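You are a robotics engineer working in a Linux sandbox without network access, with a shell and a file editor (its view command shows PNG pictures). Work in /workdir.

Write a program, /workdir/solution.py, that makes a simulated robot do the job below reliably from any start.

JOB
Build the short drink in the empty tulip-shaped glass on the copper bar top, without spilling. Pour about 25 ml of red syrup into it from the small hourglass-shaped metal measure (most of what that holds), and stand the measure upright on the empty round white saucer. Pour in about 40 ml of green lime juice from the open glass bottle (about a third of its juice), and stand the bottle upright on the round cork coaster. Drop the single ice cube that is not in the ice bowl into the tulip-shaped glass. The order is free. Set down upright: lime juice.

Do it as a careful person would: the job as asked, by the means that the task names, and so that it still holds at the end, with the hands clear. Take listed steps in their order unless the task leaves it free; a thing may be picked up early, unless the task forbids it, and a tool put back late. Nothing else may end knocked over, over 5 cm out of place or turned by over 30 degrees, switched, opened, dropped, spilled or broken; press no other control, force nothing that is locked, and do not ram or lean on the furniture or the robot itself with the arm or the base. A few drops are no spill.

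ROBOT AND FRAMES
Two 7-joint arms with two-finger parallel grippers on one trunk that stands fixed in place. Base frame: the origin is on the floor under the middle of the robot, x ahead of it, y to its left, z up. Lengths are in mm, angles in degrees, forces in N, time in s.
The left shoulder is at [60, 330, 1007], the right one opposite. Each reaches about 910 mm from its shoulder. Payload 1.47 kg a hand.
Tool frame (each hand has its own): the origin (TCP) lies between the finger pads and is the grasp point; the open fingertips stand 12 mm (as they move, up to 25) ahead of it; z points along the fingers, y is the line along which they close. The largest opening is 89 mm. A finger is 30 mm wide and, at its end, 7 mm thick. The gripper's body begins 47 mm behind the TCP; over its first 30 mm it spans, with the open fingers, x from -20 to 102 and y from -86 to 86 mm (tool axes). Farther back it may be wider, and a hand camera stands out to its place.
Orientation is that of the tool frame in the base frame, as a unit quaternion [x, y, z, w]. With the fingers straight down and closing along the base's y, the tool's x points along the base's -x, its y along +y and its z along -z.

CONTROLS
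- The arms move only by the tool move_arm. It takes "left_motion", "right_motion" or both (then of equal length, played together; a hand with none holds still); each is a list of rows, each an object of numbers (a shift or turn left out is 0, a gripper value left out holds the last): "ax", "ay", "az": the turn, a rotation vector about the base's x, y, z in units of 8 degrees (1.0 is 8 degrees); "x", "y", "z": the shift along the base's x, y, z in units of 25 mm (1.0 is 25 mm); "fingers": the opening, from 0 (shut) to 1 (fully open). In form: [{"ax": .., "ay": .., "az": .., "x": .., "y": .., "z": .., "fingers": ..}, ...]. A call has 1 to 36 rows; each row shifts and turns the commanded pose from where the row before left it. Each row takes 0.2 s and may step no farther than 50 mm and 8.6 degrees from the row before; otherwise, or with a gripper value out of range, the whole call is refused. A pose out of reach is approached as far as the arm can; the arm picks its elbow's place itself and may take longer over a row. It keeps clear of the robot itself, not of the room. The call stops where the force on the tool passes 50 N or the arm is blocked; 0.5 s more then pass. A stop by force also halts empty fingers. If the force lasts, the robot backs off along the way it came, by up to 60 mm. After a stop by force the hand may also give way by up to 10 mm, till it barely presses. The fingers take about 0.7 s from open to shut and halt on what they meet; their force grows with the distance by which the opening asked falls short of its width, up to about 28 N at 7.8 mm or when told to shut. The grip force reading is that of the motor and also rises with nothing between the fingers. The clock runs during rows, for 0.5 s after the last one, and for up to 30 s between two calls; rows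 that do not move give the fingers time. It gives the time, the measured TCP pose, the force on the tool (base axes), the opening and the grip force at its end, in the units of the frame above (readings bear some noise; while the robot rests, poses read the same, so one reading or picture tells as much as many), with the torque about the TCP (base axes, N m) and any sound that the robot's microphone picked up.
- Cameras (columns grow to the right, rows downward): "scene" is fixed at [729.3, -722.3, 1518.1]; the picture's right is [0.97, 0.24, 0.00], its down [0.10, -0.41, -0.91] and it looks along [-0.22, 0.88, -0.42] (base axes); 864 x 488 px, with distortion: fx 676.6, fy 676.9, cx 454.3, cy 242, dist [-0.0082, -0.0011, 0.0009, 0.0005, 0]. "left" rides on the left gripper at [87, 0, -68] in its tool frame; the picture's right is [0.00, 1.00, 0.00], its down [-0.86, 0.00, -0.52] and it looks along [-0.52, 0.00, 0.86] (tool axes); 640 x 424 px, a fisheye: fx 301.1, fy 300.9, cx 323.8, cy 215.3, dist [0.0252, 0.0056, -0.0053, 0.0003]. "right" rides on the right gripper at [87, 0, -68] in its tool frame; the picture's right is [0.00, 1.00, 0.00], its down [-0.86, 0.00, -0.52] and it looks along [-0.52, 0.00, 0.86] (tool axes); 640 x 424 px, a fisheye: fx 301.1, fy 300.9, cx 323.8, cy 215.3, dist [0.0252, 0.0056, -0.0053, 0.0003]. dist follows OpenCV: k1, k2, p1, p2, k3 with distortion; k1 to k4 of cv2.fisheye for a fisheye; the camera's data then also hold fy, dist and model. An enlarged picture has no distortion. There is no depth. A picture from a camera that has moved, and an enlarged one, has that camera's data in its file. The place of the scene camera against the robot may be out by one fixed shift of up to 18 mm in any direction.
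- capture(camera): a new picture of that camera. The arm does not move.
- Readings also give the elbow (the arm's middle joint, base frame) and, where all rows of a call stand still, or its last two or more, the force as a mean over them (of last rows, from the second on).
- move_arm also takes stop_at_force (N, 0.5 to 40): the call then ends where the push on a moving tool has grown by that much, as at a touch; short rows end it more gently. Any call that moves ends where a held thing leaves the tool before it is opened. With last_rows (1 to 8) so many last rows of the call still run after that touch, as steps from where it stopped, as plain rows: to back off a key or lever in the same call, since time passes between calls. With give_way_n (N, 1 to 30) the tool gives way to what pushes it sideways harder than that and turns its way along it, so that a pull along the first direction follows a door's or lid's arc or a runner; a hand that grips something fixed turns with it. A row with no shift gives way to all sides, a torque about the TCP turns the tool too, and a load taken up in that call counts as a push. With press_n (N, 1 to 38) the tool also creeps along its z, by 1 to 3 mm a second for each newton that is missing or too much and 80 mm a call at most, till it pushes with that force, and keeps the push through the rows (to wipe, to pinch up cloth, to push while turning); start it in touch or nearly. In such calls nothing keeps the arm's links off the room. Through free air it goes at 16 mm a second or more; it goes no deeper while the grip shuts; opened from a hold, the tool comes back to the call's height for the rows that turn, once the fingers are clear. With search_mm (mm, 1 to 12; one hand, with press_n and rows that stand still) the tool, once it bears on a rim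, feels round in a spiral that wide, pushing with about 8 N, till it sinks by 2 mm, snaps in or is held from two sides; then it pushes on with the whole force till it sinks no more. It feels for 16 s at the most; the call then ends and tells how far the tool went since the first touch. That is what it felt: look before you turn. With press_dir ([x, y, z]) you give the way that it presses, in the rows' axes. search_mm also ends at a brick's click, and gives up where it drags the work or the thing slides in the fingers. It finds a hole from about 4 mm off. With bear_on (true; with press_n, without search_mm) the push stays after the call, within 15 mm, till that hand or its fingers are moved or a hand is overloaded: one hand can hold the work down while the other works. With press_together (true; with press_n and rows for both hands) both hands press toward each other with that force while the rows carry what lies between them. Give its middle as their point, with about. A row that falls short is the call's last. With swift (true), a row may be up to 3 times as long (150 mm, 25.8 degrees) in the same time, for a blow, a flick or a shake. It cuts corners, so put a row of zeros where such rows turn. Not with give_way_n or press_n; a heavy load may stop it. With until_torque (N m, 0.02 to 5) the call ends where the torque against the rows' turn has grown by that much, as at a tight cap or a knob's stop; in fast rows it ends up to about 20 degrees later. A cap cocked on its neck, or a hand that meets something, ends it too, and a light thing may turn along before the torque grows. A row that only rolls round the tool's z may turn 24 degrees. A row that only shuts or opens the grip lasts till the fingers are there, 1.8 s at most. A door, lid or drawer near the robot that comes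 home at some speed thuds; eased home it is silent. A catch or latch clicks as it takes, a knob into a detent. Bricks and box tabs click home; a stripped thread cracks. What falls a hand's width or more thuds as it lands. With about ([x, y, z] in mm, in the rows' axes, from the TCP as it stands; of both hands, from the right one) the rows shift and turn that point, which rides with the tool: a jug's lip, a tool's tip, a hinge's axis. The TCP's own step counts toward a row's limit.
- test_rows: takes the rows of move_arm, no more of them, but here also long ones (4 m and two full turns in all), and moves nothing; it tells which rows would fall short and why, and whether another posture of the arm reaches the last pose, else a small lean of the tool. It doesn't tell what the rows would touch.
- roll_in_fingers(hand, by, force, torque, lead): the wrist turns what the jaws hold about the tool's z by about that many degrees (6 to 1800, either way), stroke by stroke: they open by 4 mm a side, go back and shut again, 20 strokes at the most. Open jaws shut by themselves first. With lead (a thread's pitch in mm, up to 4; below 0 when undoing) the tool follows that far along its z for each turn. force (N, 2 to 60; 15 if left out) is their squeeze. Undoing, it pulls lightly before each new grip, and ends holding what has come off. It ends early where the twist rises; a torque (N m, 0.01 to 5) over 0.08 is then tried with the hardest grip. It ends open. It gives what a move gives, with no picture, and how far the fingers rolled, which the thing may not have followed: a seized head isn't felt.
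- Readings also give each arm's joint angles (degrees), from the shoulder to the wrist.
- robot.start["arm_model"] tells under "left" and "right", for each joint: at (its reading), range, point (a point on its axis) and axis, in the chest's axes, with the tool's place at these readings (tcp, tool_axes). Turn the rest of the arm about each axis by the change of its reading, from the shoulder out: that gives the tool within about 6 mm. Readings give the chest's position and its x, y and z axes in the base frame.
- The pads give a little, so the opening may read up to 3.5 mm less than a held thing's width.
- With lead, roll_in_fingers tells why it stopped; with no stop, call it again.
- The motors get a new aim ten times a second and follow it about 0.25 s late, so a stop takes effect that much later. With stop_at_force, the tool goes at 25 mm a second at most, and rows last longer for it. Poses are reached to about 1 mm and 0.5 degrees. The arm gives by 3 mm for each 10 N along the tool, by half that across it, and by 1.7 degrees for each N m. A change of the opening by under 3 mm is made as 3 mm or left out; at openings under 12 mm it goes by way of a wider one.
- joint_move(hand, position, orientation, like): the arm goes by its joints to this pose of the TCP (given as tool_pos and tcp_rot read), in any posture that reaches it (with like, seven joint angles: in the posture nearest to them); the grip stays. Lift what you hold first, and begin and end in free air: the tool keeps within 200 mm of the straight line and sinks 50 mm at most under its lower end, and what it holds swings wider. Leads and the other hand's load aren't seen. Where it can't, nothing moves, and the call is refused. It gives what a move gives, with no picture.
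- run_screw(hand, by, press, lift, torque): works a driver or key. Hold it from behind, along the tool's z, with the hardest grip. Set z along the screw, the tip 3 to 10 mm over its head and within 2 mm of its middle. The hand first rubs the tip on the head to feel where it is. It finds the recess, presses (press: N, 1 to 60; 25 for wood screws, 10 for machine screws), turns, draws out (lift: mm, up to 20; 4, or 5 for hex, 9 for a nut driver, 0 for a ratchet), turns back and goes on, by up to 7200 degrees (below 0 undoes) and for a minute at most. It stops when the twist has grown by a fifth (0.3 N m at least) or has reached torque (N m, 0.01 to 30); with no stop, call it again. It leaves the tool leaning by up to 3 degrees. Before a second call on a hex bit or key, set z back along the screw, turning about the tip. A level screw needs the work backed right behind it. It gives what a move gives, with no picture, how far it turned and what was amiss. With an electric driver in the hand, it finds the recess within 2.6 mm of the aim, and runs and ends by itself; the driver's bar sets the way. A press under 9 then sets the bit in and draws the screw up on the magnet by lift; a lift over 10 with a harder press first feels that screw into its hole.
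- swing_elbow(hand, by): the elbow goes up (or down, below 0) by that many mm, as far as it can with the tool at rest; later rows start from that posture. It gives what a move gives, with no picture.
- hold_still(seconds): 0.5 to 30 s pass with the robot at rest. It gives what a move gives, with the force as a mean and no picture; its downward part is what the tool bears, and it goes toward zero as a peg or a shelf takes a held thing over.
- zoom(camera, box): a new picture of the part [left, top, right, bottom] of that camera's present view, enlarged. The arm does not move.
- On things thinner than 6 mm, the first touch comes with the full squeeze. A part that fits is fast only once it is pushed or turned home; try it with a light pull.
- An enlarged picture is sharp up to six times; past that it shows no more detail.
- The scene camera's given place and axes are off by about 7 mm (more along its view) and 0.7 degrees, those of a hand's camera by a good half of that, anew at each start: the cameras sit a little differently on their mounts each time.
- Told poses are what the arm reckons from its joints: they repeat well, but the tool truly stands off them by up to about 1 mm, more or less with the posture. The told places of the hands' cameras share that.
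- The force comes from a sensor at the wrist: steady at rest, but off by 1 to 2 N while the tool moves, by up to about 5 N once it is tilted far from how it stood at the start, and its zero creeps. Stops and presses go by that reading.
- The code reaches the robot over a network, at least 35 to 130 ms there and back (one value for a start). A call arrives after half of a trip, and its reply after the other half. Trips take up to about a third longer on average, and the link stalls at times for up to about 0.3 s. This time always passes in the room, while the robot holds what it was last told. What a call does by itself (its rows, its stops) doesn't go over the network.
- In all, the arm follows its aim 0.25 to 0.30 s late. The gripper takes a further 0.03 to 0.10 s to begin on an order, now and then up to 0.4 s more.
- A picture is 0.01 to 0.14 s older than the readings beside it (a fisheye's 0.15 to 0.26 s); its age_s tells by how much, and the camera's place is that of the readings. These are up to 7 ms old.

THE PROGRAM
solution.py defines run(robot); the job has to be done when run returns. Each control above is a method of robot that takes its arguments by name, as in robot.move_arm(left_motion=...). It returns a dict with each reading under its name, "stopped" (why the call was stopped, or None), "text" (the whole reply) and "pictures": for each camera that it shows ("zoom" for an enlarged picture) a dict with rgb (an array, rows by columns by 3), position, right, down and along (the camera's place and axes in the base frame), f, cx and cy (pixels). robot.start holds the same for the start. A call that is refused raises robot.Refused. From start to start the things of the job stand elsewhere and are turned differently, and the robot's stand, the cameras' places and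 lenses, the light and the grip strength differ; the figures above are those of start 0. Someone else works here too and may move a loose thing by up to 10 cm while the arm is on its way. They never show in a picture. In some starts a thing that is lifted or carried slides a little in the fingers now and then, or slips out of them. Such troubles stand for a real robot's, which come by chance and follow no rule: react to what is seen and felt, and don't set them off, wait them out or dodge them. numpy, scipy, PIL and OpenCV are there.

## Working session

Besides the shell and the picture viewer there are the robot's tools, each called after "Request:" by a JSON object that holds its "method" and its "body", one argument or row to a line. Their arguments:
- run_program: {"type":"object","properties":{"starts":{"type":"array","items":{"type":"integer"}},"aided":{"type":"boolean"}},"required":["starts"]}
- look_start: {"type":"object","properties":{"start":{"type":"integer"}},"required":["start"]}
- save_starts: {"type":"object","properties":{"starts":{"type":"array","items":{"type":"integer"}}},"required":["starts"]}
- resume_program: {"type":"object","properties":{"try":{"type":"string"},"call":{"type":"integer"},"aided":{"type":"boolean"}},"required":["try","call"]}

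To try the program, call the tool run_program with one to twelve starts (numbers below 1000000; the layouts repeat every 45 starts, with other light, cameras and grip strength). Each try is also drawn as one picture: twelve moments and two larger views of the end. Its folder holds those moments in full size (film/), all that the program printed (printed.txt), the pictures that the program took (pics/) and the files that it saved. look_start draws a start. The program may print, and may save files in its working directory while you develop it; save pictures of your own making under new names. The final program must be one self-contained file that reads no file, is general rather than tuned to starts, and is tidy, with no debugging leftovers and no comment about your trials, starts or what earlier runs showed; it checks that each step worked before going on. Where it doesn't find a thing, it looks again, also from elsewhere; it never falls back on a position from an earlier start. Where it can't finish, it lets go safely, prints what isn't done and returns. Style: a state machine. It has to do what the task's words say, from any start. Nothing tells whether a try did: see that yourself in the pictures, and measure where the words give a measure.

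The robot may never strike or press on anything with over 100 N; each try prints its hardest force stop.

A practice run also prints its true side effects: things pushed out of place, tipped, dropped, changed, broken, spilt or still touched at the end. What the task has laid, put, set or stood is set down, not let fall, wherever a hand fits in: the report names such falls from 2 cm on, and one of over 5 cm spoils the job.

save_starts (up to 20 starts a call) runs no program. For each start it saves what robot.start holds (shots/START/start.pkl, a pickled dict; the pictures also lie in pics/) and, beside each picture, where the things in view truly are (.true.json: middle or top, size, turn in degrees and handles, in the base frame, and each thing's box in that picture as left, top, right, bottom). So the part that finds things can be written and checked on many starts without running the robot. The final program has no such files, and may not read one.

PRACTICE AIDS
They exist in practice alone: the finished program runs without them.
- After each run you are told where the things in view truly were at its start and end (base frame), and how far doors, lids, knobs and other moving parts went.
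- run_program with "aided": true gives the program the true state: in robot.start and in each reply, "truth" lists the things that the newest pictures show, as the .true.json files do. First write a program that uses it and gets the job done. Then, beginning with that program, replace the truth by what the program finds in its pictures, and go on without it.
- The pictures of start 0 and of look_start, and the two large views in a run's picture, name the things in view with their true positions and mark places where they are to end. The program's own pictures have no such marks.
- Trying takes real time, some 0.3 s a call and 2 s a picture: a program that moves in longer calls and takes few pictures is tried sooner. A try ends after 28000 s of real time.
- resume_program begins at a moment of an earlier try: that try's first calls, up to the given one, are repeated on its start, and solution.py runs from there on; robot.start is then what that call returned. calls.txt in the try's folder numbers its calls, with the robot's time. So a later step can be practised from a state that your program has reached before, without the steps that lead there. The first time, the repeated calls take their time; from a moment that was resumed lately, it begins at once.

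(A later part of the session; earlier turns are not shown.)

```bash
cd /workdir; cat parts/d_plan.py parts/e_rig.py
```

```text
# ---------------------------------------------------------------- planning

LIP_GAP = 9.0           # room kept between the rim of the glass and what is above it
HOVER = 25.0            # height over the support at which carrying starts and ends
MOVE_COST, POUR_COST = 8.0, 2.0
SHARES = np.linspace(0, 1, 9)[:, None, None]


class Batch(dict):
    """Candidate plans: equally long arrays by name, with the posture "q" and the "cost" so far."""

    def __len__(self):
        return len(self["cost"])

    @classmethod
    def join(cls, batches):
        batches = [batch for batch in batches if len(batch)]
        if not batches:
            return cls(cost=np.zeros(0))
        return cls({name: np.concatenate([batch[name] for batch in batches]) for name in batches[0]})

    def take(self, index):
        return Batch({name: values[index] for name, values in self.items()})

    def best(self, count=1):
        return self.take(np.argsort(self["cost"])[:count])

    def draw(self, count, rng):
        """So many candidates drawn from these, the cheap ones more often."""
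        weights = np.exp((self["cost"].min() - self["cost"]) / 1.5)
        return self.take(rng.choice(len(self), count, p=weights / weights.sum()))


def pose_path(keys, counts):
    """Tool paths through key poses (place, orientation), with so many steps from each to the next."""
    places, rots = [], []
    for (p0, r0), (p1, r1), count in zip(keys, keys[1:], counts):
        s = np.linspace(0, 1, count + 1)[1:, None]
        places.append(p0[:, None] + s * (p1 - p0)[:, None])
        rots.append(turn(s * turn_between(r0, r1)[:, None]) @ r0[:, None])
    return np.concatenate(places, 1), np.concatenate(rots, 1)


def upright_pose(plans, foot, yaw):
    """The tool pose that has the held vessel upright with its foot there."""
    rot = tool_axes(yaw, plans["pitch"])
    return foot - apply(rot, plans["foot"]), rot


def held_points(plans, name, spacing=30.0):
    """Points on the held thing, and as far under it as it may sink, in the tool frame."""
    skin = SHAPES[name].skin(spacing, 8)
    return plans["foot"][:, None] + np.r_[skin, skin[:9] - TASKS[name].sag * UP] @ tool_axes(0.0, plans["pitch"])


def carry_keys(plans, name):
    """Key poses of a carry: the start, over the start, half way, over the end, the end."""
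    feet, yaws = np.moveaxis(plans[name + "_feet"], 1, 0), plans[name + "_yaws"].T
    return [upright_pose(plans, foot, yaw) for foot, yaw in zip(feet, yaws)]


def pour_poses(plans, vessel, glass, tilts):
    """Tool poses that tip the vessel about its lip, which stays as low over the glass as it can."""
    shape = SHAPES[vessel]
    upright = tool_axes(plans["pour_yaw"], plans["pitch"])
    toward = heading(plans["pour_yaw"] + plans["pour_side"])
    lip = plans["foot"] + apply(np.swapaxes(upright, 1, 2), shape.height * UP + shape.rim * toward)
    (hand, radii), skin = hand_balls(plans["width"]), held_points(plans, vessel, 14.0)
    points = np.concatenate([hand, skin], 1) - lip[:, None]
    radii = np.r_[radii, np.zeros(skin.shape[1])] + LIP_GAP
    grid = np.arange(0.0, 106.0, 7.0)

    def tipped(angles):
        return turn(np.asarray(angles)[:, None] * np.cross(UP, toward)[:, None]) @ upright[:, None]

    def short(angles):
        return np.interp(angles, *np.transpose(POURS[vessel].lip_path))[:, None] * toward[:, None]

    spots = points[:, None] @ np.swapaxes(tipped(grid), 2, 3) - short(grid)[:, :, None]
    beside = np.maximum(np.hypot(spots[..., 0], spots[..., 1]) - SHAPES["glass"].rim, 0)
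    over = np.where(beside < radii, np.sqrt(np.maximum(radii ** 2 - beside ** 2, 0)) - spots[..., 2], 0).max(-1)
    over = np.maximum(over, -spots[..., hand.shape[1]:, 2].min(-1) - 30.0)
    over = np.maximum.accumulate(over[:, ::-1], 1)[:, ::-1]
    weights = np.array([np.interp(tilts, grid, row) for row in np.eye(len(grid))])
    lips = glass + SHAPES["glass"].height * UP - short(tilts) + (over @ weights)[..., None] * UP
    rots = tipped(tilts)
    return lips - apply(rots, lip[:, None]), rots


class Planner:
    """Tries many ways to do a step with one arm and keeps those that get through."""

    def __init__(self, arm, room, effort=1.0, hint=None):
        self.arm, self.rng, self.room, self.effort, self.hint = arm, arm.rng, room, effort, hint

    def count(self, usual):
        return int(usual * self.effort)

    def choose(self, plans, name, drawn, scatter=0.0):
        """Records drawn choices; a third of the candidates stay near the choice of an earlier plan."""
        if self.hint is not None and name in self.hint:
            near = len(drawn) // 3
            noise = self.rng.normal(0, 1, drawn[:near].shape).T * np.linspace(0, 1, near)
            drawn[:near] = self.hint[name][0] + noise.T * scatter
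        plans[name] = drawn
        return drawn

    def postures(self, plans, place, rot, room, q=None):
        """Gives each candidate a free posture for its tool pose, near q if given; drops those without one."""
        near = np.linalg.norm(place - 247.0 * rot[:, :, 2] - self.arm.shoulder, axis=1) < 730.0
        plans = plans.take(near)
        if not len(plans):
            return plans
        seeds = None if q is None else np.tile(q, (len(plans), 1))
        plans["q"], found = self.arm.solve(place[near], rot[near], seeds)
        plans = plans.take(found)
        return plans.take(room.spare(self.arm, plans["q"], plans["opening"]) > 0)

    def trace(self, q, places, rots, opening, room, load):
        """The postures at the ends of tool paths, and the cost of each path: infinite if it is barred."""
        alive, q = np.arange(len(q)), q.copy()
        spare, strain = np.full(len(q), np.inf), np.zeros(len(q))
        for i in range(0, places.shape[1], 3):
            if not len(alive):
                break
            postures, effort = self.arm.follow(q[alive], places[alive, i:i + 3], rots[alive, i:i + 3])
            free = room.spare(self.arm, postures, opening[alive, None], None if load is None else load[alive, None])
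            q[alive], strain[alive] = postures[:, -1], np.maximum(strain[alive], effort)
            spare[alive] = np.minimum(spare[alive], free.min(1))
            alive = alive[(spare[alive] > 0) & (strain[alive] < 1)]
        cost = np.full(len(q), np.inf)
        cost[alive] = 3.0 * np.exp(-spare[alive] / 10.0) + 2.0 * strain[alive] ** 2
        return q, cost

    def along(self, plans, places, rots, opening, room, load=None, keep=None):
        """Moves the candidates along their tool paths; drops those that do not get through.

        With `keep`, so many of the best are tried again with the elbow a little off to either side.
        """
        q, cost = self.trace(plans["q"], places, rots, opening, room, load)
        kept = np.argsort(plans["cost"] + cost)[:np.isfinite(cost).sum()][:keep]
        if keep and len(kept):
            for by in (-3.0, 3.0):
                twin, again = self.trace(self.arm.swung(plans["q"][kept], by), places[kept], rots[kept], opening[kept],
                                         room, None if load is None else load[kept])
                drift = np.linalg.norm(twin - q[kept], axis=1)
                cost[kept] += np.where(np.isfinite(again), 3.0 * np.clip(drift - 0.1, 0, 0.6), 2.5)
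        return Batch(plans, q=q, cost=plans["cost"] + cost).take(kept)

    def hand_gaps(self, plans, name, opening, yaw, way):
        """The least room that the hand leaves a thing, whose foot is at the origin, along straight ways."""
        place, rot = upright_pose(plans, np.zeros(3), yaw)
        hand, radii = hand_balls(opening)
        spots = place[:, None] + hand @ np.swapaxes(rot, 1, 2) + way[..., None, :]
        return (SHAPES[name].distance(np.zeros(3), spots, hollow=name == "glass") - radii).min((0, 2)) - 3.0

    def grasps(self, name, for_task):
        """Ways to take hold of a thing and to lift it."""
        return Batch.join([self.grasps_with(name, grip) for grip in TASKS[name].grips if grip.suits or not for_task])

    def grasps_with(self, name, grip):
        count, foot, room = self.count(4000), self.room.things[name], self.room.without(name)
        lowest, pitch, ahead, opening, slope = (self.rng.uniform(*span, count) for span in
                                                (grip.lowest, grip.pitch, grip.ahead, grip.opening, (0, 90)))
        up = tool_axes(0.0, pitch)[:, 2]
        height = lowest + np.minimum(15.0 / (up[:, 0] + 1e-6), (fingertip(grip.width) - ahead) / (1e-6 - up[:, 2]))
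        yaw = bearing(foot - self.arm.shoulder) + self.rng.uniform(-1, 1, count) * (105.0 + 0.8 * pitch)
        if name == "cube":
            yaw = self.room.cube_yaw + 90.0 * np.round((yaw - self.room.cube_yaw) / 90.0)
            slope = np.maximum(slope, 50.0)
        plans = Batch(cost=(ahead - grip.ahead[0]) / 12.0 + grip.cost, pitch=pitch, opening=opening,
                      width=np.full(count, grip.width), foot=ahead[:, None] * UP - height[:, None] * up, grasp_yaw=yaw,
                      way_in=-(70.0 + 0.3 * slope)[:, None] * heading(yaw, slope))
        gap = self.hand_gaps(plans, name, opening, yaw, SHARES * plans["way_in"])
        plans["cost"] += 1.5 * np.exp(-gap / 3.0)
        plans = plans.take(gap > 0)
        plans = self.postures(plans, *upright_pose(plans, foot, plans["grasp_yaw"]), room)
        if not len(plans):
            return plans
        plans["grasp_q"] = plans["q"]
        place, rot = upright_pose(plans, foot, plans["grasp_yaw"])
        path = pose_path([(place, rot), (place + plans["way_in"], rot)], [6])
        plans = self.along(plans, *path, plans["opening"], room, keep=600)
        plans["ready_q"], plans["q"] = plans["q"], plans["grasp_q"]
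        plans["cost"] += self.arm.cramp(plans["ready_q"])
        return self.lifts(plans, name)

    def approaches(self, plans, name, q):
        """Checks a planned grasp, and the lift after it, from the posture that the arm really has."""
        place, rot = upright_pose(plans, self.room.things[name], plans["grasp_yaw"])
        path = pose_path([(place + plans["way_in"], rot), (place, rot)], [6])
        plans = Batch(plans, q=np.tile(q, (len(plans), 1)), cost=np.zeros(len(plans)))
        return self.lifts(self.along(plans, *path, plans["opening"], self.room.without(name)), name)

    def lifts(self, plans, name):
        plans["at"], plans["yaw"] = np.tile(self.room.things[name] + HOVER * UP, (len(plans), 1)), plans["grasp_yaw"]
        place, rot = upright_pose(plans, plans["at"], plans["yaw"])
        return self.along(plans, place[:, None], rot[:, None], plans["width"], self.room.without(name))

    def carry(self, plans, step, name, end, end_yaw):
        """Adds a way to carry the thing upright: up, across and down to the foot place `end`."""
        count, start, start_yaw = len(plans), plans["at"], plans["yaw"]
        level = self.choose(plans, step + "_level", self.rng.choice([0.0, 135.0, 195.0, 230.0], count), 15.0)
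        pulls = self.choose(plans, step + "_pulls", self.rng.choice([0.0, 0.0, 0.0, 30.0, 70.0, 140.0], (count, 2)), 10.0)
        veers = self.choose(plans, step + "_veers", self.rng.normal(0, 25, (count, 2)), 8.0)
        ends = np.stack([start, end], 1)
        vias = ends + pulls[..., None] * heading(bearing(self.arm.shoulder - ends) + veers)
        vias[..., 2] = np.maximum(level + TABLE, ends[..., 2].max(1))[:, None]
        plans[step + "_feet"] = np.stack([start, vias[:, 0], vias.mean(1), vias[:, 1], end], 1)
        plans[step + "_yaws"] = start_yaw[:, None] + (end_yaw - start_yaw)[:, None] * [0.0, 0.0, 0.5, 1.0, 1.0]
        plans["at"], plans["yaw"] = end, end_yaw
        plans["cost"] += np.abs(pulls).sum(1) / 500.0 + np.abs(end_yaw - start_yaw) / 200.0 + level / 1000.0
        return self.along(plans, *pose_path(carry_keys(plans, step), [6, 9, 9, 6]), plans["width"],
                          self.room.without(name), held_points(plans, name), keep=100)

    def pours(self, plans, name):
        """Adds ways to bring the held vessel to the glass, tip it and right it again."""
        if not len(plans):
            return plans
        count, glass = self.count(700), self.room.things["glass"]
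        plans = plans.draw(count, self.rng)
        yaw = self.choose(plans, "pour_yaw", bearing(glass - self.arm.shoulder) + self.rng.uniform(-80, 80, count), 8.0)
        plans["pour_yaw"] = plans["yaw"] + wrap(yaw - plans["yaw"])
        sides = POURS[name].sides
        plans["cost"] += [sides[side] for side in self.choose(plans, "pour_side", self.rng.choice(list(sides), count))]
        place, rot = pour_poses(plans, name, glass, [0.0])
        plans = self.carry(plans, "pour", name, place[:, 0] + apply(rot[:, 0], plans["foot"]), plans["pour_yaw"])
        return self.tips(plans, name)

    def tips(self, plans, name):
        if not len(plans):
            return plans
        plans["pour_q"] = plans["q"]
        path = pour_poses(plans, name, self.room.things["glass"], np.linspace(0, POURS[name].most_tilt, 13)[1:])
        plans = self.along(plans, *path, plans["width"], self.room.without(name, "glass"), held_points(plans, name), keep=100)
        plans["q"] = plans["pour_q"]
        return plans

    def set_downs(self, plans, name, spot=None):
        """Adds ways to carry the thing to its stand, or else to a spot, and to draw the hand back there."""
        if not len(plans):
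            return plans
        count, task = self.count(1500), TASKS[name]
        plans = plans.draw(count, self.rng)
        middle = self.room.things[task.stand] if spot is None else spot
        outward = bearing(middle - self.arm.shoulder)
        swing = self.rng.uniform(-1, 1, count) * self.rng.choice([12.0, 40.0, 110.0], count)
        yaw = plans["yaw"] + wrap(self.choose(plans, "stand_yaw", outward + swing, 6.0) - plans["yaw"])
        slope = np.clip(self.choose(plans, "out_slope", self.rng.uniform(0, 90, count), 8.0), 0, 90)
        short = self.choose(plans, "short", self.rng.choice([0.0, task.stand_slack], count)) * (spot is None)
        height = self.rng.uniform(*task.stand_heights, count) * (spot is None)
        plans["stand_yaw"], plans["stand_at"] = yaw, middle - short[:, None] * heading(outward) + height[:, None] * UP
        if name == "cube" and spot is None:
            plans["way_out"], plans["release"] = np.tile(60.0 * UP, (count, 1)), plans["width"] + 8.0
            gap = self.hand_gaps(plans, task.stand, plans["release"], yaw, height[:, None] * UP + SHARES * plans["way_out"])
            plans["cost"] += (height - task.stand_heights[0]) / 8.0
        else:
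            plans["way_out"], plans["release"] = -(70.0 + 0.3 * slope)[:, None] * heading(yaw, slope), plans["opening"]
            gap = self.hand_gaps(plans, name, plans["release"], yaw, SHARES * plans["way_out"])
        plans["cost"] += short / 5.0 + 1.5 * np.exp(-gap / 3.0)
        place, rot = upright_pose(plans, plans["stand_at"], yaw)
        room = self.room.without(name, task.stand) if spot is None else self.room.without(name)
        hand, radii = hand_balls(plans["release"])
        fits = (room.distance(place[:, None] + hand @ np.swapaxes(rot, 1, 2)) - radii).min(1) > 4.0
        near = np.linalg.norm(place - 247.0 * rot[:, :, 2] - self.arm.shoulder, axis=1) < 724.0
        plans = plans.take((gap > 0) & fits & near)
        if not len(plans):
            return plans
        over = plans["stand_at"].copy()
        over[:, 2] = np.maximum(over[:, 2] + HOVER, middle[2] + SHAPES[task.stand].height * (spot is None) + 16.0)
        plans = self.carry(plans, "stand", name, over, plans["stand_yaw"])
        if not len(plans):
            return plans
        place, rot = upright_pose(plans, plans["stand_at"], plans["stand_yaw"])
        path = pose_path([(place + HOVER * UP, rot), (place, rot), (place + plans["way_out"], rot)], [2, 4])
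        return self.along(plans, *path, plans["release"], room, keep=40)


def parking_spots(room, count):
    """Free spots on the bar top, well apart, where a thing can be stood for a while."""
    places = np.array(list(room.things.values()))
    low, high = places.min(0), places.max(0)
    grid = on_table(np.stack(np.meshgrid(np.arange(low[0], min(high[0], 790.0), 10.0),
                                         np.arange(low[1] - 40.0, high[1] + 40.0, 10.0)), -1).reshape(-1, 2))
    fixed = room.without(*TASKS)
    free = np.min([fixed.distance(grid + height * UP) for height in (4.0, 18.0, 80.0)], 0)
    merit = np.minimum(fixed.distance(grid + 70.0 * UP), 105.0) - np.abs(grid[:, 0] - 560.0) / 10.0
    merit[free < 55.0] = -np.inf
    spots = []
    while len(spots) < count and np.isfinite(merit.max()):
        spots.append(grid[np.argmax(merit)])
        merit[np.linalg.norm(grid - spots[-1], axis=1) < 90.0] = -np.inf
    return spots


@dataclass
class Move:
    """One hold of a thing: taken up, perhaps poured from, and let go at its stand or at a spot."""
    name: str
    pours: bool
    spot: np.ndarray = None
    hand: str = None
    plan: Batch = None


def plan_moves(arms, room, parked, to_pour, to_stand, effort=1.0, budget=70):
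    """The cheapest series of moves that does what is left (lazy best-first search); None if there is none.

    The pours keep their order and the cube comes last: only the red of the syrup shows the level well.
    """
    spots, known, order = parking_spots(room, 6), {}, itertools.count()

    def work_out(move, places):
        options = []
        for hand in HANDS:
            planner = Planner(arms[hand], replace(room, things=places, other=parked[OTHER[hand]]), effort)
            key = (hand, move.name, move.pours, *(tuple(foot) for foot in places.values()))
            if key not in known:
                known[key] = planner.grasps(move.name, move.pours)
                known[key] = planner.pours(known[key], move.name) if move.pours else known[key]
            plans = planner.set_downs(known[key], move.name, move.spot)
            if len(plans):
                options.append((plans["cost"].min(), hand, plans.best()))
        cost, move.hand, move.plan = min(options, default=(None, None, None))
        return cost

    def estimate(paid, pours, stands):
        return paid + 1.5 * (MOVE_COST * len(stands) + POUR_COST * len(pours))

    queue = [(0.0, next(order), 0.0, [], room.things, list(to_pour), set(to_stand))]
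    while queue and budget > 0:
        _, _, paid, moves, places, pours, stands = heapq.heappop(queue)
        if moves and moves[-1].plan is None:
            move, budget = moves[-1], budget - 1
            cost = work_out(move, places)
            if cost is not None:
                places = {**places, move.name: move.plan["stand_at"][0]}
                pours = pours[move.pours:]
                stands = stands - {move.name} if move.spot is None else stands
                paid += cost + MOVE_COST - 4.0
                heapq.heappush(queue, (estimate(paid, pours, stands), next(order), paid, moves, places, pours, stands))
            continue
        if not stands:
            return moves
        for name in (name for name in TASKS if name in stands):
            held = sum(move.name == name for move in moves)
            others = [foot for other, foot in places.items() if other != name]
            free = [spot for spot in spots if held < 2 and np.linalg.norm(spot - others, axis=1).min() > 110.0]
            due, waits = name in pours[:1], name in pours[1:] or (name == "cube" and pours)
            options = [] if waits else [(0.0, Move(name, due))]
            for rank, spot in enumerate(free):
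                options += [(MOVE_COST + rank + (not pour), Move(name, pour, spot)) for pour in {False, due}]
            for extra, move in options:
                heapq.heappush(queue, (estimate(paid, pours, stands) + extra, next(order), paid,
                                       moves + [move], places, pours, stands))
    return None
# ---------------------------------------------------------------- moving the robot

PLUMB = np.radians(8.0)     # joint moves do not stop where the upper arm is more upright than this
CAMERA_AT = np.array([87.0, 0.0, -68.0])
CAMERA_DIP = 31.0       # the hand camera looks this much below the fingers
CAMERA_AXES = np.array([[0.0, 1.0, 0.0], [-0.857, 0.0, -0.515], [-0.515, 0.0, 0.857]])    # right, down, along


@dataclass(frozen=True)
class Pace:
    """Limits of a move; a degree of turn counts for `lever` mm."""
    speed: float
    acceleration: float
    lever: float


BRISK, STEADY = Pace(200.0, 600.0, 6.0), Pace(130.0, 150.0, 5.0)
CAREFUL, BRIMFUL = Pace(70.0, 250.0, 4.0), Pace(90.0, 50.0, 5.0)


def joint_route(arm, room, start, goal, opening, barred):
    """Postures that lead from start to goal by free, straight joint moves, wide of the barred ones."""
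    ends = room.spare(arm, np.array([start, goal]), opening)
    least = min(ends.min() - 1.0, 0.0)

    def price(a, b, steps=24):
        a, b = np.broadcast_arrays(a, b)
        postures = a[:, None] + np.linspace(0, 1, steps)[:, None] * (b - a)[:, None]
        spare = room.spare(arm, postures, opening)
        for q in barred:
            wide = 0.8 * min(np.linalg.norm(q - start), np.linalg.norm(q - goal), 0.7)
            spare[np.linalg.norm(postures - q, axis=-1) < wide] = -np.inf
        length = np.linalg.norm((b - a) * [1.5, 1.5, 1.0, 1.0, 0.5, 0.6, 0.3], axis=1)
        return np.where(spare.min(1) > least, length * (1 + 6.0 * np.exp(-np.maximum(spare, -50.0) / 15.0).mean(1)) + 0.1, np.inf)

    for spread in (0.3, 0.5, 0.8):
        share = arm.rng.choice([0.0, 0.25, 0.5, 0.75, 1.0], (500, 1))
        vias = start + share * (goal - start) + arm.rng.normal(0, spread, (500, 7)) * arm.rng.uniform(0.2, 1, (500, 1))
        vias = np.clip(vias, arm.low + 0.15, arm.high - 0.15)
        vias = np.r_[[start, goal], vias[(room.spare(arm, vias, opening) > 20.0) & (np.abs(vias[:, 1]) > PLUMB)][:200]]
        out, home = price(start, vias), price(vias, goal)
        out[0] = home[1] = 0.0
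        apart = np.linalg.norm(vias[:, None] - vias, axis=-1)
        first, last = np.unravel_index(np.argsort((out[:, None] + apart + home).ravel())[:300], apart.shape)
        total = out[first] + np.where(first == last, 0.0, price(vias[first], vias[last])) + home[last]
        for i in np.argsort(total)[:10]:
            route = np.array([start, vias[first[i]], vias[last[i]], goal])
            if np.isfinite(total[i]) and np.isfinite(price(route[:-1], route[1:], 160)).all():
                return route
    return None


class Rig:
    """The robot with its latest readings, and moves that are smooth and checked."""

    ROW_TIME, MOST_ROWS = 0.2, 36
    JOINT_STEP = np.radians([30.0, 30.0, 30.0, 30.0, 40.0, 40.0, 60.0])

    def __init__(self, robot):
        self.robot, self.state, self.rng = robot, dict(robot.start), np.random.default_rng(0)
        chest = np.array(robot.start["chest position"])
        self.arms = {hand: Arm(robot.start["arm_model"][hand], chest, self.rng) for hand in HANDS}

    def call(self, control, **arguments):
        try:
            reply = getattr(self.robot, control)(**arguments)
        except self.robot.Refused as refusal:
            raise Trouble(f"{control} was refused: {refusal}")
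        self.state.update(reply)
        return reply

    def pose(self, hand):
        return np.array(self.state[f"{hand}_tool_pos"]), Rotation.from_quat(self.state[f"{hand}_tcp_rot"]).as_matrix()

    def joints(self, hand):
        return np.radians(self.state[f"{hand}_joint angles"])

    def opening(self, hand):
        return self.state[f"{hand}_grip_width"]

    def outline(self, hand):
        return self.arms[hand].outline(self.joints(hand))

    def balls(self, hand):
        """Balls (x, y, z, radius) that cover the arm and its hand as they are now."""
        (centres, radii, _, _), (place, rot) = self.arms[hand].body(self.joints(hand), self.opening(hand)), self.pose(hand)
        centres[len(Arm.LINKS):] = place + hand_balls(self.opening(hand))[0] @ rot.T
        return np.c_[centres, radii + 2.0]

    def wait(self, seconds):
        self.call("hold_still", seconds=seconds)

    def play(self, hand, places, rots, **options):
        """One row to each of these tool poses; tells why the call stopped, if it did."""
        place, rot = self.pose(hand)
        shifts = np.diff(np.r_[[place], places], axis=0) / 25.0
        turns = turn_between(np.r_[[rot], rots[:-1]], rots) / 8.0
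        rows = [dict(zip(("x", "y", "z", "ax", "ay", "az"), row)) for row in np.c_[shifts, turns].tolist()]
        return self.call("move_arm", **{f"{hand}_motion": rows}, **options)["stopped"]

    def glide(self, hand, places, rots, pace):
        """Moves through these tool poses, easing in at the start and out at the end."""
        place, rot = self.pose(hand)
        places, rots = np.r_[[place], places], np.r_[[rot], rots]
        shifts, turns = np.diff(places, axis=0), turn_between(rots[:-1], rots[1:])
        marks = np.r_[0, np.cumsum(np.sqrt((shifts ** 2 + (pace.lever * turns) ** 2).sum(1)) + 1e-6)]
        if marks[-1] < 2.0:
            return
        parts = int(marks[-1] * 1.5 / pace.speed / (self.ROW_TIME * self.MOST_ROWS)) + 1
        length = marks[-1] / parts
        seconds = max(1.5 * length / pace.speed, np.sqrt(6.0 * length / pace.acceleration))
        s = np.linspace(0, 1, int(np.clip(np.ceil(seconds / self.ROW_TIME), 1, self.MOST_ROWS)) + 1)[1:]
        for part in range(parts):
            at = np.interp((part + s * s * (3 - 2 * s)) * length, marks, np.arange(len(marks)))
            leg = np.minimum(at.astype(int), len(shifts) - 1)
            share = (at - leg)[:, None]
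            path = places[leg] + share * shifts[leg], turn(share * turns[leg]) @ rots[leg]
            stopped = self.play(hand, *path)
            place, rot = self.pose(hand)
            if stopped or np.linalg.norm(place - path[0][-1]) > 5.0 or np.linalg.norm(turn_between(rot, path[1][-1])) > 3.0:
                raise Trouble(f"the {hand} arm did not get through: {stopped or 'out of reach'}")

    def shift(self, hand, by, pace):
        place, rot = self.pose(hand)
        self.glide(hand, [place + by], [rot], pace)

    def lower(self, hand, place, rot):
        """Lowers the tool toward this pose, or a little past it, till what it holds bears on something."""
        for _ in range(12):
            start = self.pose(hand)[0][2] - place[2]
            heights = np.arange(start - 1.5, -8.0, -1.5)[:self.MOST_ROWS, None]
            if not len(heights):
                break
            touched = self.play(hand, place + heights * UP, np.tile(rot, (len(heights), 1, 1)), stop_at_force=3.0)
            end = self.pose(hand)[0][2] - place[2]
            if touched and min(end, start - end) < 3.0:     # an early touch counts once it is felt twice
                return
        raise Trouble("nothing bears the thing that is set down")

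    def fingers(self, hand, *openings):
        """Takes the fingers through these openings, one to a row."""
        rows = [{"fingers": float(np.clip(opening / MAX_OPENING, 0, 1))} for opening in openings]
        self.call("move_arm", **{f"{hand}_motion": rows})

    def travel(self, hand, goal, room):
        """Takes the empty hand to a posture, by short joint moves along a free route."""
        arm, barred = self.arms[hand], []
        if np.abs(goal - self.joints(hand)).max() < 0.01:
            return
        for _ in range(6):
            route = joint_route(arm, room, self.joints(hand), goal, self.opening(hand), barred)
            if route is None:
                break
            stops = []
            for a, b in zip(route, route[1:]):
                steps = int(np.ceil(np.abs((b - a) / self.JOINT_STEP).max()))
                between = np.linspace(a, b, steps + 1)[1:-1]
                stops += [*between[np.abs(between[:, 1]) > PLUMB], b][:steps]
            for q in stops:
                if self.joint_step(hand, q) > 45.0:
                    barred.append(q)
                    break
            else:
                return
        raise NoWay(f"no free way for the {hand} arm")

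    def joint_step(self, hand, q):
        """One joint move; tells how far the arm ends from the posture that was asked for."""
        arm = self.arms[hand]
        points, _, place, rot = arm.forward(q)
        try:
            stopped = self.call("joint_move", hand=hand, position=place.tolist(), like=np.degrees(q).tolist(),
                                orientation=Rotation.from_matrix(rot).as_quat().tolist())["stopped"]
        except Trouble:
            return np.inf
        if stopped:
            raise Trouble(f"the {hand} arm was stopped: {stopped}")
        reached = self.joints(hand)
        return max(np.linalg.norm(arm.forward(reached)[0] - points, axis=1).max(), 60.0 * np.abs(reached - q).max())


def camera_postures(arm, room, q, eyes, gaze_yaw, gaze_pitch, roll, cost):
    """Free postures, the best first, that put the hand's camera at one of these places and directions."""
    rot = turn(roll[:, None] * heading(gaze_yaw, gaze_pitch)) @ tool_axes(gaze_yaw, gaze_pitch - CAMERA_DIP)
    place = eyes - rot @ CAMERA_AT
    plans, planner = Batch(cost=cost, eye=eyes, opening=np.full(len(cost), MAX_OPENING)), Planner(arm, room)
    plans = Batch.join([planner.postures(plans, place, rot, room, near) for near in (None, q)])
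    if len(plans):
        play = np.minimum(plans["q"] - arm.low, arm.high - plans["q"]).min(1)
        plans["cost"] = (plans["cost"] + np.linalg.norm(plans["q"] - q, axis=1) + np.exp((0.2 - play) / 0.15)
                         + arm.cramp(plans["q"])
                         + 3.0 * np.exp(-room.spare(arm, plans["q"], MAX_OPENING) / 20.0))
    return plans.best(5)
```

```bash
cd /workdir; cat parts/f_view.py parts/g_survey.py
```

```text
# ---------------------------------------------------------------- pictures

GRAIN = 1.2                             # pixels to a mm, at the most, at which outlines are sought
REDNESS = np.array([1.0, -2.0, 1.0])    # of log colours: high for the drink, near 0 for copper and for ice
CUBE_SHARE = 0.15                       # of the top of the drink that a floating cube covers at least
MENISCUS = 1.2                          # the drink stands this much higher at the wall of the glass


class View:
    """A picture with the place and lens of its camera, and the parts of it that the robot hides."""

    def __init__(self, picture, camera, balls):
        self.camera, self.rgb = camera, picture["rgb"]
        self.told = np.array(picture["position"]), np.array([picture[axis] for axis in ("right", "down", "along")])
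        self.position, self.axes = self.told
        self.focal = np.array([picture["f"], picture.get("fy", picture["f"])])
        self.centre = np.array([picture["cx"], picture["cy"]])
        self.fisheye = picture.get("model") == "fisheye"
        self.dist = np.array(picture.get("dist", np.zeros(5)), float)
        self.logs = np.log(self.rgb.astype(np.float32) + 12.0)
        self.balls = balls

    def mount(self, error):
        """Corrects the told pose by a turn (degrees) and a shift, both in the camera's own axes."""
        position, axes = self.told
        self.position, self.axes = position + error[3:] @ axes, turn(error[:3]).T @ axes
        return self

    def project(self, points):
        local = (points - self.position) @ self.axes.T
        off = np.maximum(np.hypot(local[..., 0], local[..., 1]), 1e-9)
        if self.fisheye:
            angle = np.minimum(np.arctan2(off, local[..., 2]), 1.5)
            reach = angle * np.polyval(np.r_[self.dist[3::-1], 1.0], angle * angle)
        else:
            slope = np.minimum(off / np.maximum(local[..., 2], 1e-9), 2.0)
            reach = slope * np.polyval(np.r_[self.dist[1::-1], 1.0], slope * slope)
        return local[..., :2] * (reach / off)[..., None] * self.focal + self.centre

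    def rays(self, pixels):
        """Directions of pixels in the camera's own axes."""
        flat = (pixels - self.centre) / self.focal
        angle = reach = np.maximum(np.linalg.norm(flat, axis=-1, keepdims=True), 1e-9)
        for _ in range(5 * self.fisheye):
            angle = reach / np.polyval(np.r_[self.dist[3::-1], 1.0], angle * angle)
        angle = angle if self.fisheye else np.arctan(reach)
        return np.concatenate([flat * np.sin(angle) / reach, np.cos(angle)], -1)

    def on_plane(self, rays, height=0.0):
        rays = rays @ self.axes
        return self.position + rays * (TABLE + height - self.position[2]) / rays[..., 2:]

    @cached_property
    def clear(self):
        """1 where the picture shows the room, 0 where one of the balls or the edge of the lens hides it."""
        (rows, columns), balls = self.rgb.shape[:2], self.balls
        rays = self.rays(np.stack(np.meshgrid(np.arange(0.5, columns, 2), np.arange(0.5, rows, 2)), -1))
        local = (balls[:, :3] - self.position) @ self.axes.T
        away = np.linalg.norm(local, axis=1)
        outside = away > balls[:, 3] + 5.0
        limits = np.sqrt(1 - (balls[outside, 3] / away[outside]) ** 2)
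        clear = (rays @ unit(local[outside]).T < limits).all(-1) & (rays[..., 2] > np.cos(np.radians(58.0)))
        if self.camera in HANDS:
            clear &= rays[..., 1] < 0.6 * rays[..., 2]      # the body of the gripper
        return cv2.resize(clear.astype(np.float32), (columns, rows))

    def sample(self, image, points):
        """Values of an image of this view at points in the room; 0 outside of it."""
        pixels = self.project(points).astype(np.float32)
        return cv2.remap(image, pixels.reshape(len(pixels), -1, 2), None, cv2.INTER_LINEAR).reshape(
            points.shape[:-1] + image.shape[2:])


def blur(image, sigma):
    return cv2.GaussianBlur(image, (0, 0), sigma)


def edge_field(logs):
    """Edges as vectors at twice the angle of their normal, nearly 1 long where they stand out."""
    logs = blur(logs, 0.6)
    across, along = cv2.Sobel(logs, -1, 0, 1, scale=0.125), cv2.Sobel(logs, -1, 1, 0, scale=0.125)
    parts = across ** 2 - along ** 2, 2 * across * along, across ** 2 + along ** 2
    tensor = blur(np.stack([part.mean(-1) for part in parts], -1), 0.8)
    return tensor[..., :2] / (tensor[..., 2] + 0.7 * blur(tensor[..., 2], 3.5) + 0.016 ** 2)[..., None]


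def plane_grid(low, high, cell):
    """Points on the bar top; x grows with the row and y with the column."""
    return on_table(np.stack(np.meshgrid(*(np.arange(a, b, cell) for a, b in zip(low, high)), indexing="ij"), -1))


def mount_errors(views):
    """How each hand camera sits off its told pose, from the pattern of the bar top seen from many places."""
    cell, half, reach = 1.5, 16, 10
    grid = plane_grid((TABLE_FRONT, -650.0), (1050.0, 650.0), cell)
    errors, sizes = np.zeros((2, 6)), np.array([0.4, 0.4, 0.4, 4.0, 4.0, 4.0])
    for _ in range(2):
        patterns, merits, sightings = [], [], []
        for view in views:
            view.mount(errors[HANDS.index(view.camera)])
            grey = view.sample(view.logs.mean(-1), grid)
            pattern = blur(grey, 1.0) - blur(grey, 4.0)
            patterns.append(pattern / np.sqrt(blur(pattern ** 2, 5.0) + 1e-5))
            bare = view.sample(view.clear, grid) * (np.abs(pattern) < 0.12)
            whole = cv2.erode(bare, np.ones((2 * half + 1, 2 * half + 1))) > 0.99
            merits.append(whole * unit(view.position - grid)[..., 2])
        margin = half + reach
        for row, column in itertools.product(*(range(margin, size - margin, 20) for size in grid.shape[:2])):
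            merit = np.array([merit[row, column] for merit in merits])
            first, *others = np.argsort(-merit)[:max((merit > 0.55).sum(), 1)]
            patch = patterns[first][row - half:row + half + 1, column - half:column + half + 1]
            for other in others:
                window = patterns[other][row - margin:row + margin + 1, column - margin:column + margin + 1]
                match, shift = peak(cv2.matchTemplate(window, patch, cv2.TM_CCOEFF_NORMED))
                if match > 0.55:
                    spot = grid[row, column]
                    sightings += [(first, spot), (other, spot + np.r_[cell * (shift - reach), 0.0])]
        if len(sightings) < 60:
            raise Trouble("the bar top shows too little pattern")
        index, spots = (np.array(part) for part in zip(*sightings))
        rays = {i: (spots[index == i] - view.position) @ view.axes.T for i, view in enumerate(views)}

        def misfit(x):
            for i, view in enumerate(views):
                spots[index == i] = view.mount(x.reshape(2, 6)[HANDS.index(view.camera)]).on_plane(rays[i])
            return np.r_[(spots[::2] - spots[1::2])[:, :2].ravel(), (x.reshape(2, 6) / sizes).ravel()]

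        for scale in (3.0, 0.7):
            fit = optimize.least_squares(misfit, errors.ravel(), loss="cauchy", f_scale=scale)
            errors = fit.x.reshape(2, 6)
    return dict(zip(HANDS, errors))


def peak(scores):
    """The highest score and its place, to a fraction of a cell."""
    index = np.array(np.unravel_index(np.argmax(scores), scores.shape))
    top, place = scores[tuple(index)], index.astype(float)
    for axis, step in enumerate(np.eye(scores.ndim, dtype=int)):
        if 0 < index[axis] < scores.shape[axis] - 1:
            before, after = scores[tuple(index - step)], scores[tuple(index + step)]
            place[axis] += (after - before) / (4 * top - 2 * before - 2 * after + 1e-9)
    return float(top), place


def outline_match(view, name, feet, rots):
    """How well a picture shows the lines of a thing in each of these nearby poses, and what share of them is in sight."""
    foot, rot = feet[len(feet) // 2], rots[len(rots) // 2]
    points, directions = SHAPES[name].lines((view.position - foot) @ rot)
    spots = foot + points @ rot.T
    run = view.project(spots + 0.1 * directions @ rot.T) - view.project(spots)
    twice = 2 * np.arctan2(-run[:, 1], run[:, 0])
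    shrink = min(1.0, GRAIN * np.linalg.norm(spots.mean(0) - view.position) / view.focal[0])
    edges = cv2.resize(edge_field(cv2.resize(view.logs, None, fx=shrink, fy=shrink, interpolation=cv2.INTER_AREA)),
                       view.clear.shape[::-1])
    seen = view.sample(view.clear, spots[None])[0] > 0.99
    if not seen.any():
        return np.zeros(len(feet)), 0.0
    found = view.sample(edges, feet[:, None] + points[seen] @ np.swapaxes(rots, 1, 2))
    return (found[..., 0] * np.cos(twice[seen]) + found[..., 1] * np.sin(twice[seen])).mean(1), seen.mean()


def fit_pose(views, name, pose_of, spans):
    """The parameters, within these (reach, step) spans, of the pose that the pictures show best, and its match."""
    axes = [step * np.arange(-round(reach / step), round(reach / step) + 1) for reach, step in spans]
    grid = np.stack(np.meshgrid(*axes, indexing="ij"), -1)
    matches, shares = zip(*(outline_match(view, name, *pose_of(grid.reshape(-1, len(spans)))) for view in views))
    match, index = peak((np.dot(shares, matches) / max(sum(shares), 0.3)).reshape(grid.shape[:-1]))
    return grid.reshape(-1, len(spans))[0] + index * [step for _, step in spans], match


def fit_standing(views, name, foot, yaw=0.0, reach=9.0, yaw_reach=12.0):
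    """The foot and the turn of a thing that stands near this place, and how well the pictures show it there."""
    def pose_of(x):
        return foot + x * [1.0, 1.0, 0.0], turn((yaw + x[:, 2:]) * UP)

    x, match = fit_pose(views, name, pose_of, [(reach, 1.0), (reach, 1.0), (yaw_reach * (name == "cube"), 3.0)])
    return foot + x * [1.0, 1.0, 0.0], yaw + x[2], match


def confirm(view, name, foot, yaw=0.0, slack=8.0):
    """The foot and the turn of a thing as the picture shows it; Trouble unless it shows it at this place."""
    fitted, yaw, match = fit_standing([view], name, foot, yaw, reach=18.0, yaw_reach=18.0)
    if match < 0.16 or np.linalg.norm(fitted - foot) > slack:
        raise Trouble(f"the {name} is not seen where it was")
    return fitted, yaw


def fit_held(view, name, place, rot, foot):
    """How a vessel that was upright, with its foot there in the tool frame, has slid in the fingers.

    Gives its foot as it is now, how far it has swung about the closing line, and the match.
    """
    def pose_of(x):
        swing = turn(x[:, 2:] * rot[:, 1])
        return place + swing @ (rot @ foot) + x[:, :1] * np.cross(rot[:, 1], -UP) - x[:, 1:2] * UP, swing

    x, match = fit_pose([view], name, pose_of, [(6.0, 1.5), (21.0, 1.5), (16.0, 1.0)])
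    return (pose_of(x[None])[0][0] - place) @ rot, x[2], match


def drink_level(view, glass):
    """The height at which the red of the drink ends on the far wall of the glass; 0 if it shows no red."""
    heights = np.arange(8.0, 64.0, 0.1)[:, None, None]
    arc = heading(bearing(glass - view.position) + np.linspace(-35.0, 35.0, 41))
    wall = glass + heights * UP + SHAPES["glass"].bore_at(np.maximum(heights, 17.0)) * arc
    red = np.median(view.sample(view.logs, wall) @ REDNESS, 1)
    edge = 20 + np.argmin(ndimage.gaussian_filter1d(red, 5.0, order=1)[20:-20])
    return heights[edge].item() - MENISCUS if red[edge - 20] - red[edge + 20] > 0.2 else 0.0


def cube_share(view, glass, level):
    """How much of the top of the drink is pale, as it is where an ice cube floats."""
    top = glass + level * UP + np.sqrt(np.linspace(0, 1, 12))[:, None, None] * 24.0 * heading(np.arange(0, 360, 10.0))
    red = view.sample(view.logs, top) @ REDNESS
    return np.mean(red < 0.4 * np.percentile(red, 85))
# ---------------------------------------------------------------- what stands on the bar top

COPPER, WHITE, CORK, LIME = (0.0, 0.0, 0.0), (-0.33, -0.35, 0.36), (-0.15, -0.05, 0.25), (-0.22, -0.02, -0.06)


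@dataclass(frozen=True)
class Look:
    """How a thing is known from above. Tints are log(red/green), log(green/blue) and half the log brightness."""
    ring: tuple         # height and radius of its plainest rim
    tints: tuple        # (height, radius, tint against the bar top) of circles on or round it
    least: float        # score from which it counts as found


LOOKS = {
    "coaster": Look((6, 50), ((6, 35, CORK),), 0.3),
    "saucer": Look((20, 74.5), ((12, 55, WHITE),), 0.35),
    "glass": Look((110, 34), ((105, 20, COPPER),), 0.19),
    "measure": Look((88, 21.5), (), 0.24),
    "bottle": Look((169, 24), ((169, 14, COPPER), (14, 18, LIME)), 0.17),
    "cube": Look((25, 14), ((22, 7, WHITE), (0, 34, COPPER)), 0.15),
}


class Sweep:
    """Lays the edges of many views on level planes; they add up only at the height where they truly are."""

    CELL, LOW, SHAPE = 2.0, np.array([280.0, -780.0]), (400, 790)
    HEIGHTS = np.arange(0.0, 270.0, 4.0)

    def __init__(self, views):
        self.views, self.layers, self.corners = views, [], []
        for view in views:
            grid = plane_grid(view.position[:2] - 680.0, view.position[:2] + 680.0, self.CELL)
            clear = cv2.erode(view.sample(view.clear, grid), np.ones((3, 3))) > 0.99
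            left, top, width, height = cv2.boundingRect(clear.astype(np.uint8))
            grid, clear = (part[top:top + height + 1, left:left + width + 1] for part in (grid, clear))
            edges = edge_field(view.sample(view.logs, grid))
            self.layers.append(np.dstack([edges, np.ones(clear.shape, np.float32)]) * clear[..., None])
            self.corners.append(grid[0, 0, :2])
        middle = plane_grid((450.0, -500.0), (900.0, 500.0), 10.0)
        self.copper = {hand: np.median(np.concatenate([view.sample(view.logs, middle)[view.sample(view.clear, middle) > 0.99]
                                                       for view in views if view.camera == hand]), 0) for hand in HANDS}

    def _mapping(self, i, height):
        eye = self.views[i].position
        scale = (eye[2] - TABLE) / (eye[2] - TABLE - height)
        offset = (eye[:2] + (self.LOW - eye[:2]) * scale - self.corners[i]) / self.CELL
        return np.array([[scale, 0.0, offset[1]], [0.0, scale, offset[0]]])

    def _laid(self, layer, i, height):
        return cv2.warpAffine(layer, self._mapping(i, height), self.SHAPE[::-1], flags=cv2.INTER_LINEAR | cv2.WARP_INVERSE_MAP)

    def total(self, height):
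        """The sum of the edges on this plane, and the number of views that show each spot."""
        total = sum(self._laid(layer, i, height) for i, layer in enumerate(self.layers))
        return total[..., :2], total[..., 2]

    def rings(self, height, radius):
        """How clearly a level ring of this size shows round each spot."""
        edges, count = self.total(height)
        reach = int(radius / self.CELL) + 4
        x, y = np.mgrid[-reach:reach + 1, -reach:reach + 1] * self.CELL
        band, twice = np.exp(-((np.hypot(x, y) - radius) / 2.0) ** 2), 2 * np.arctan2(y, x)
        return sum(cv2.filter2D(edges[..., i] / (count + 2.0), -1, band * wave(twice) / band.sum())
                   for i, wave in enumerate((np.cos, np.sin)))

    def tint(self, points):
        """The usual tint that the steeper views show at these points."""
        logs = [view.sample(view.logs, points[None])[0][(view.sample(view.clear, points[None])[0] > 0.99)
                                                        & (unit(view.position - points)[:, 2] > 0.6)]
                - self.copper[view.camera] for view in self.views]
        logs = np.concatenate(logs) @ np.array([[1, -1, 0], [0, 1, -1], [1 / 6, 1 / 6, 1 / 6]]).T
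        return np.median(logs, 0) if len(logs) else np.full(3, np.inf)

    def find(self, name, stands=(), last=None):
        """The foot and the turn of a thing that stands on the bar top or on one of these stands; None if it is not seen.

        Where the thing was last, its outline is enough to know it by.
        """
        look, best = LOOKS[name], (LOOKS[name].least, None)
        for base in (0.0, STAND_HEIGHT)[:1 + bool(stands)]:
            rings = self.rings(look.ring[0] + base, look.ring[1])
            for _ in range(5):
                clarity, index = peak(rings)
                cv2.circle(rings, (int(index[1]), int(index[0])), 15, 0.0, -1)
                foot = on_table(self.LOW + index * self.CELL, base)
                top = foot + look.ring[0] * UP
                views = [view for view in self.views if view.sample(view.clear, np.array([[foot, top]])).min() > 0.99]
                if not views or any(np.linalg.norm(foot - stand) < 35.0 for stand in stands) != (base > 0):
                    continue
                views.sort(key=lambda view: np.linalg.norm(view.position - top))
                fitted, yaw, match = fit_standing(views[:6], name, foot, reach=4.0, yaw_reach=45.0)
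                amiss = sum(np.sum((self.tint(foot + z * UP + r * heading(np.arange(0, 360, 20.0))) - tint) ** 2)
                            for z, r, tint in look.tints)
                stayed = last is not None and np.linalg.norm(foot - last) < 10.0
                score = (clarity + match) / 2 * (1.0 if stayed else np.exp(-amiss / 0.45 ** 2))
                if score > best[0]:
                    best = score, ((foot + fitted) / 2, yaw)
        return best[1]

    def cube_in(self, glass, level):
        """Whether the steeper views show an ice cube on the drink."""
        top = glass + level * UP
        shares = [cube_share(view, glass, level) for view in self.views
                  if view.sample(view.clear, top[None, None]).item() > 0.99 and unit(view.position - top)[2] > 0.7]
        return bool(shares) and np.median(shares) > CUBE_SHARE

    def clutter(self, things):
        """The height of all but these things, on the grid of the room; what no view shows counts as tall."""
        strength, counts = self.agreement()
        front = np.argmax(np.median(strength[0, :130, 190:-190], 1)) + 6       # the near edge of the bar top
        solid = strength > 0.8
        solid[self.HEIGHTS < 14.0] = solid[:, :front] = False
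        level, row, column = np.nonzero(solid)
        points = on_table(self.LOW + np.c_[row, column] * self.CELL, self.HEIGHTS[level])
        solid[solid] = np.all([SHAPES[name].distance(foot, points) > 12.0 for name, foot in things.items()], 0)
        clusters = ndimage.label(ndimage.maximum_filter(solid, (3, 4, 4)))[0][solid]
        solid[solid] = np.bincount(clusters)[clusters] >= 60
        tops = np.zeros(self.SHAPE, np.float32)
        for level, height in enumerate(self.HEIGHTS):
            rims = cv2.morphologyEx(solid[level:].any(0).astype(np.uint8), cv2.MORPH_CLOSE, np.ones((9, 9)))
            for rim in cv2.findContours(rims, cv2.RETR_EXTERNAL, cv2.CHAIN_APPROX_SIMPLE)[0]:
                one_thing = cv2.minEnclosingCircle(rim)[1] * self.CELL < 65.0
                cv2.fillPoly(tops, [cv2.convexHull(rim) if one_thing else rim], height * 1.12)
        tops[front:][counts[4, front:] < 2] = TALLEST
        rows, columns = (np.round((axis - low) / self.CELL).astype(int) for axis, low in zip(Room.GRID, self.LOW))
        heights = cv2.dilate(tops, np.ones((2, 2)))[np.ix_(rows.clip(0, self.SHAPE[0] - 1), columns.clip(0, self.SHAPE[1] - 1))]
        return np.minimum(heights, TALLEST)

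    def agreement(self):
        """For each height, how well the views agree on edges; each edge counts only where it fits best."""
        strengths, counts = [], []
        for height in self.HEIGHTS:
            edges, count = self.total(height)
            counts.append(count.astype(np.uint8))
            strengths.append(np.linalg.norm(edges, axis=-1) / np.sqrt(count + 2.0))
        rivals = []
        for i, layer in enumerate(self.layers):
            best = np.zeros(layer.shape[:2], np.float32)
            for height, strength in zip(self.HEIGHTS, strengths):
                np.maximum(best, cv2.warpAffine(strength, self._mapping(i, height), best.shape[::-1]), out=best)
            rivals.append(np.dstack([layer[..., :2], best]))
        for height, strength, count in zip(self.HEIGHTS, strengths, counts):
            laid = (self._laid(layer, i, height) for i, layer in enumerate(rivals))
            edges = sum(part[..., :2] * (strength > 0.85 * part[..., 2])[..., None] for part in laid)
            strength[:] = np.linalg.norm(edges, axis=-1) / np.sqrt(count + 2.0)
        return np.array(strengths), np.array(counts)
```

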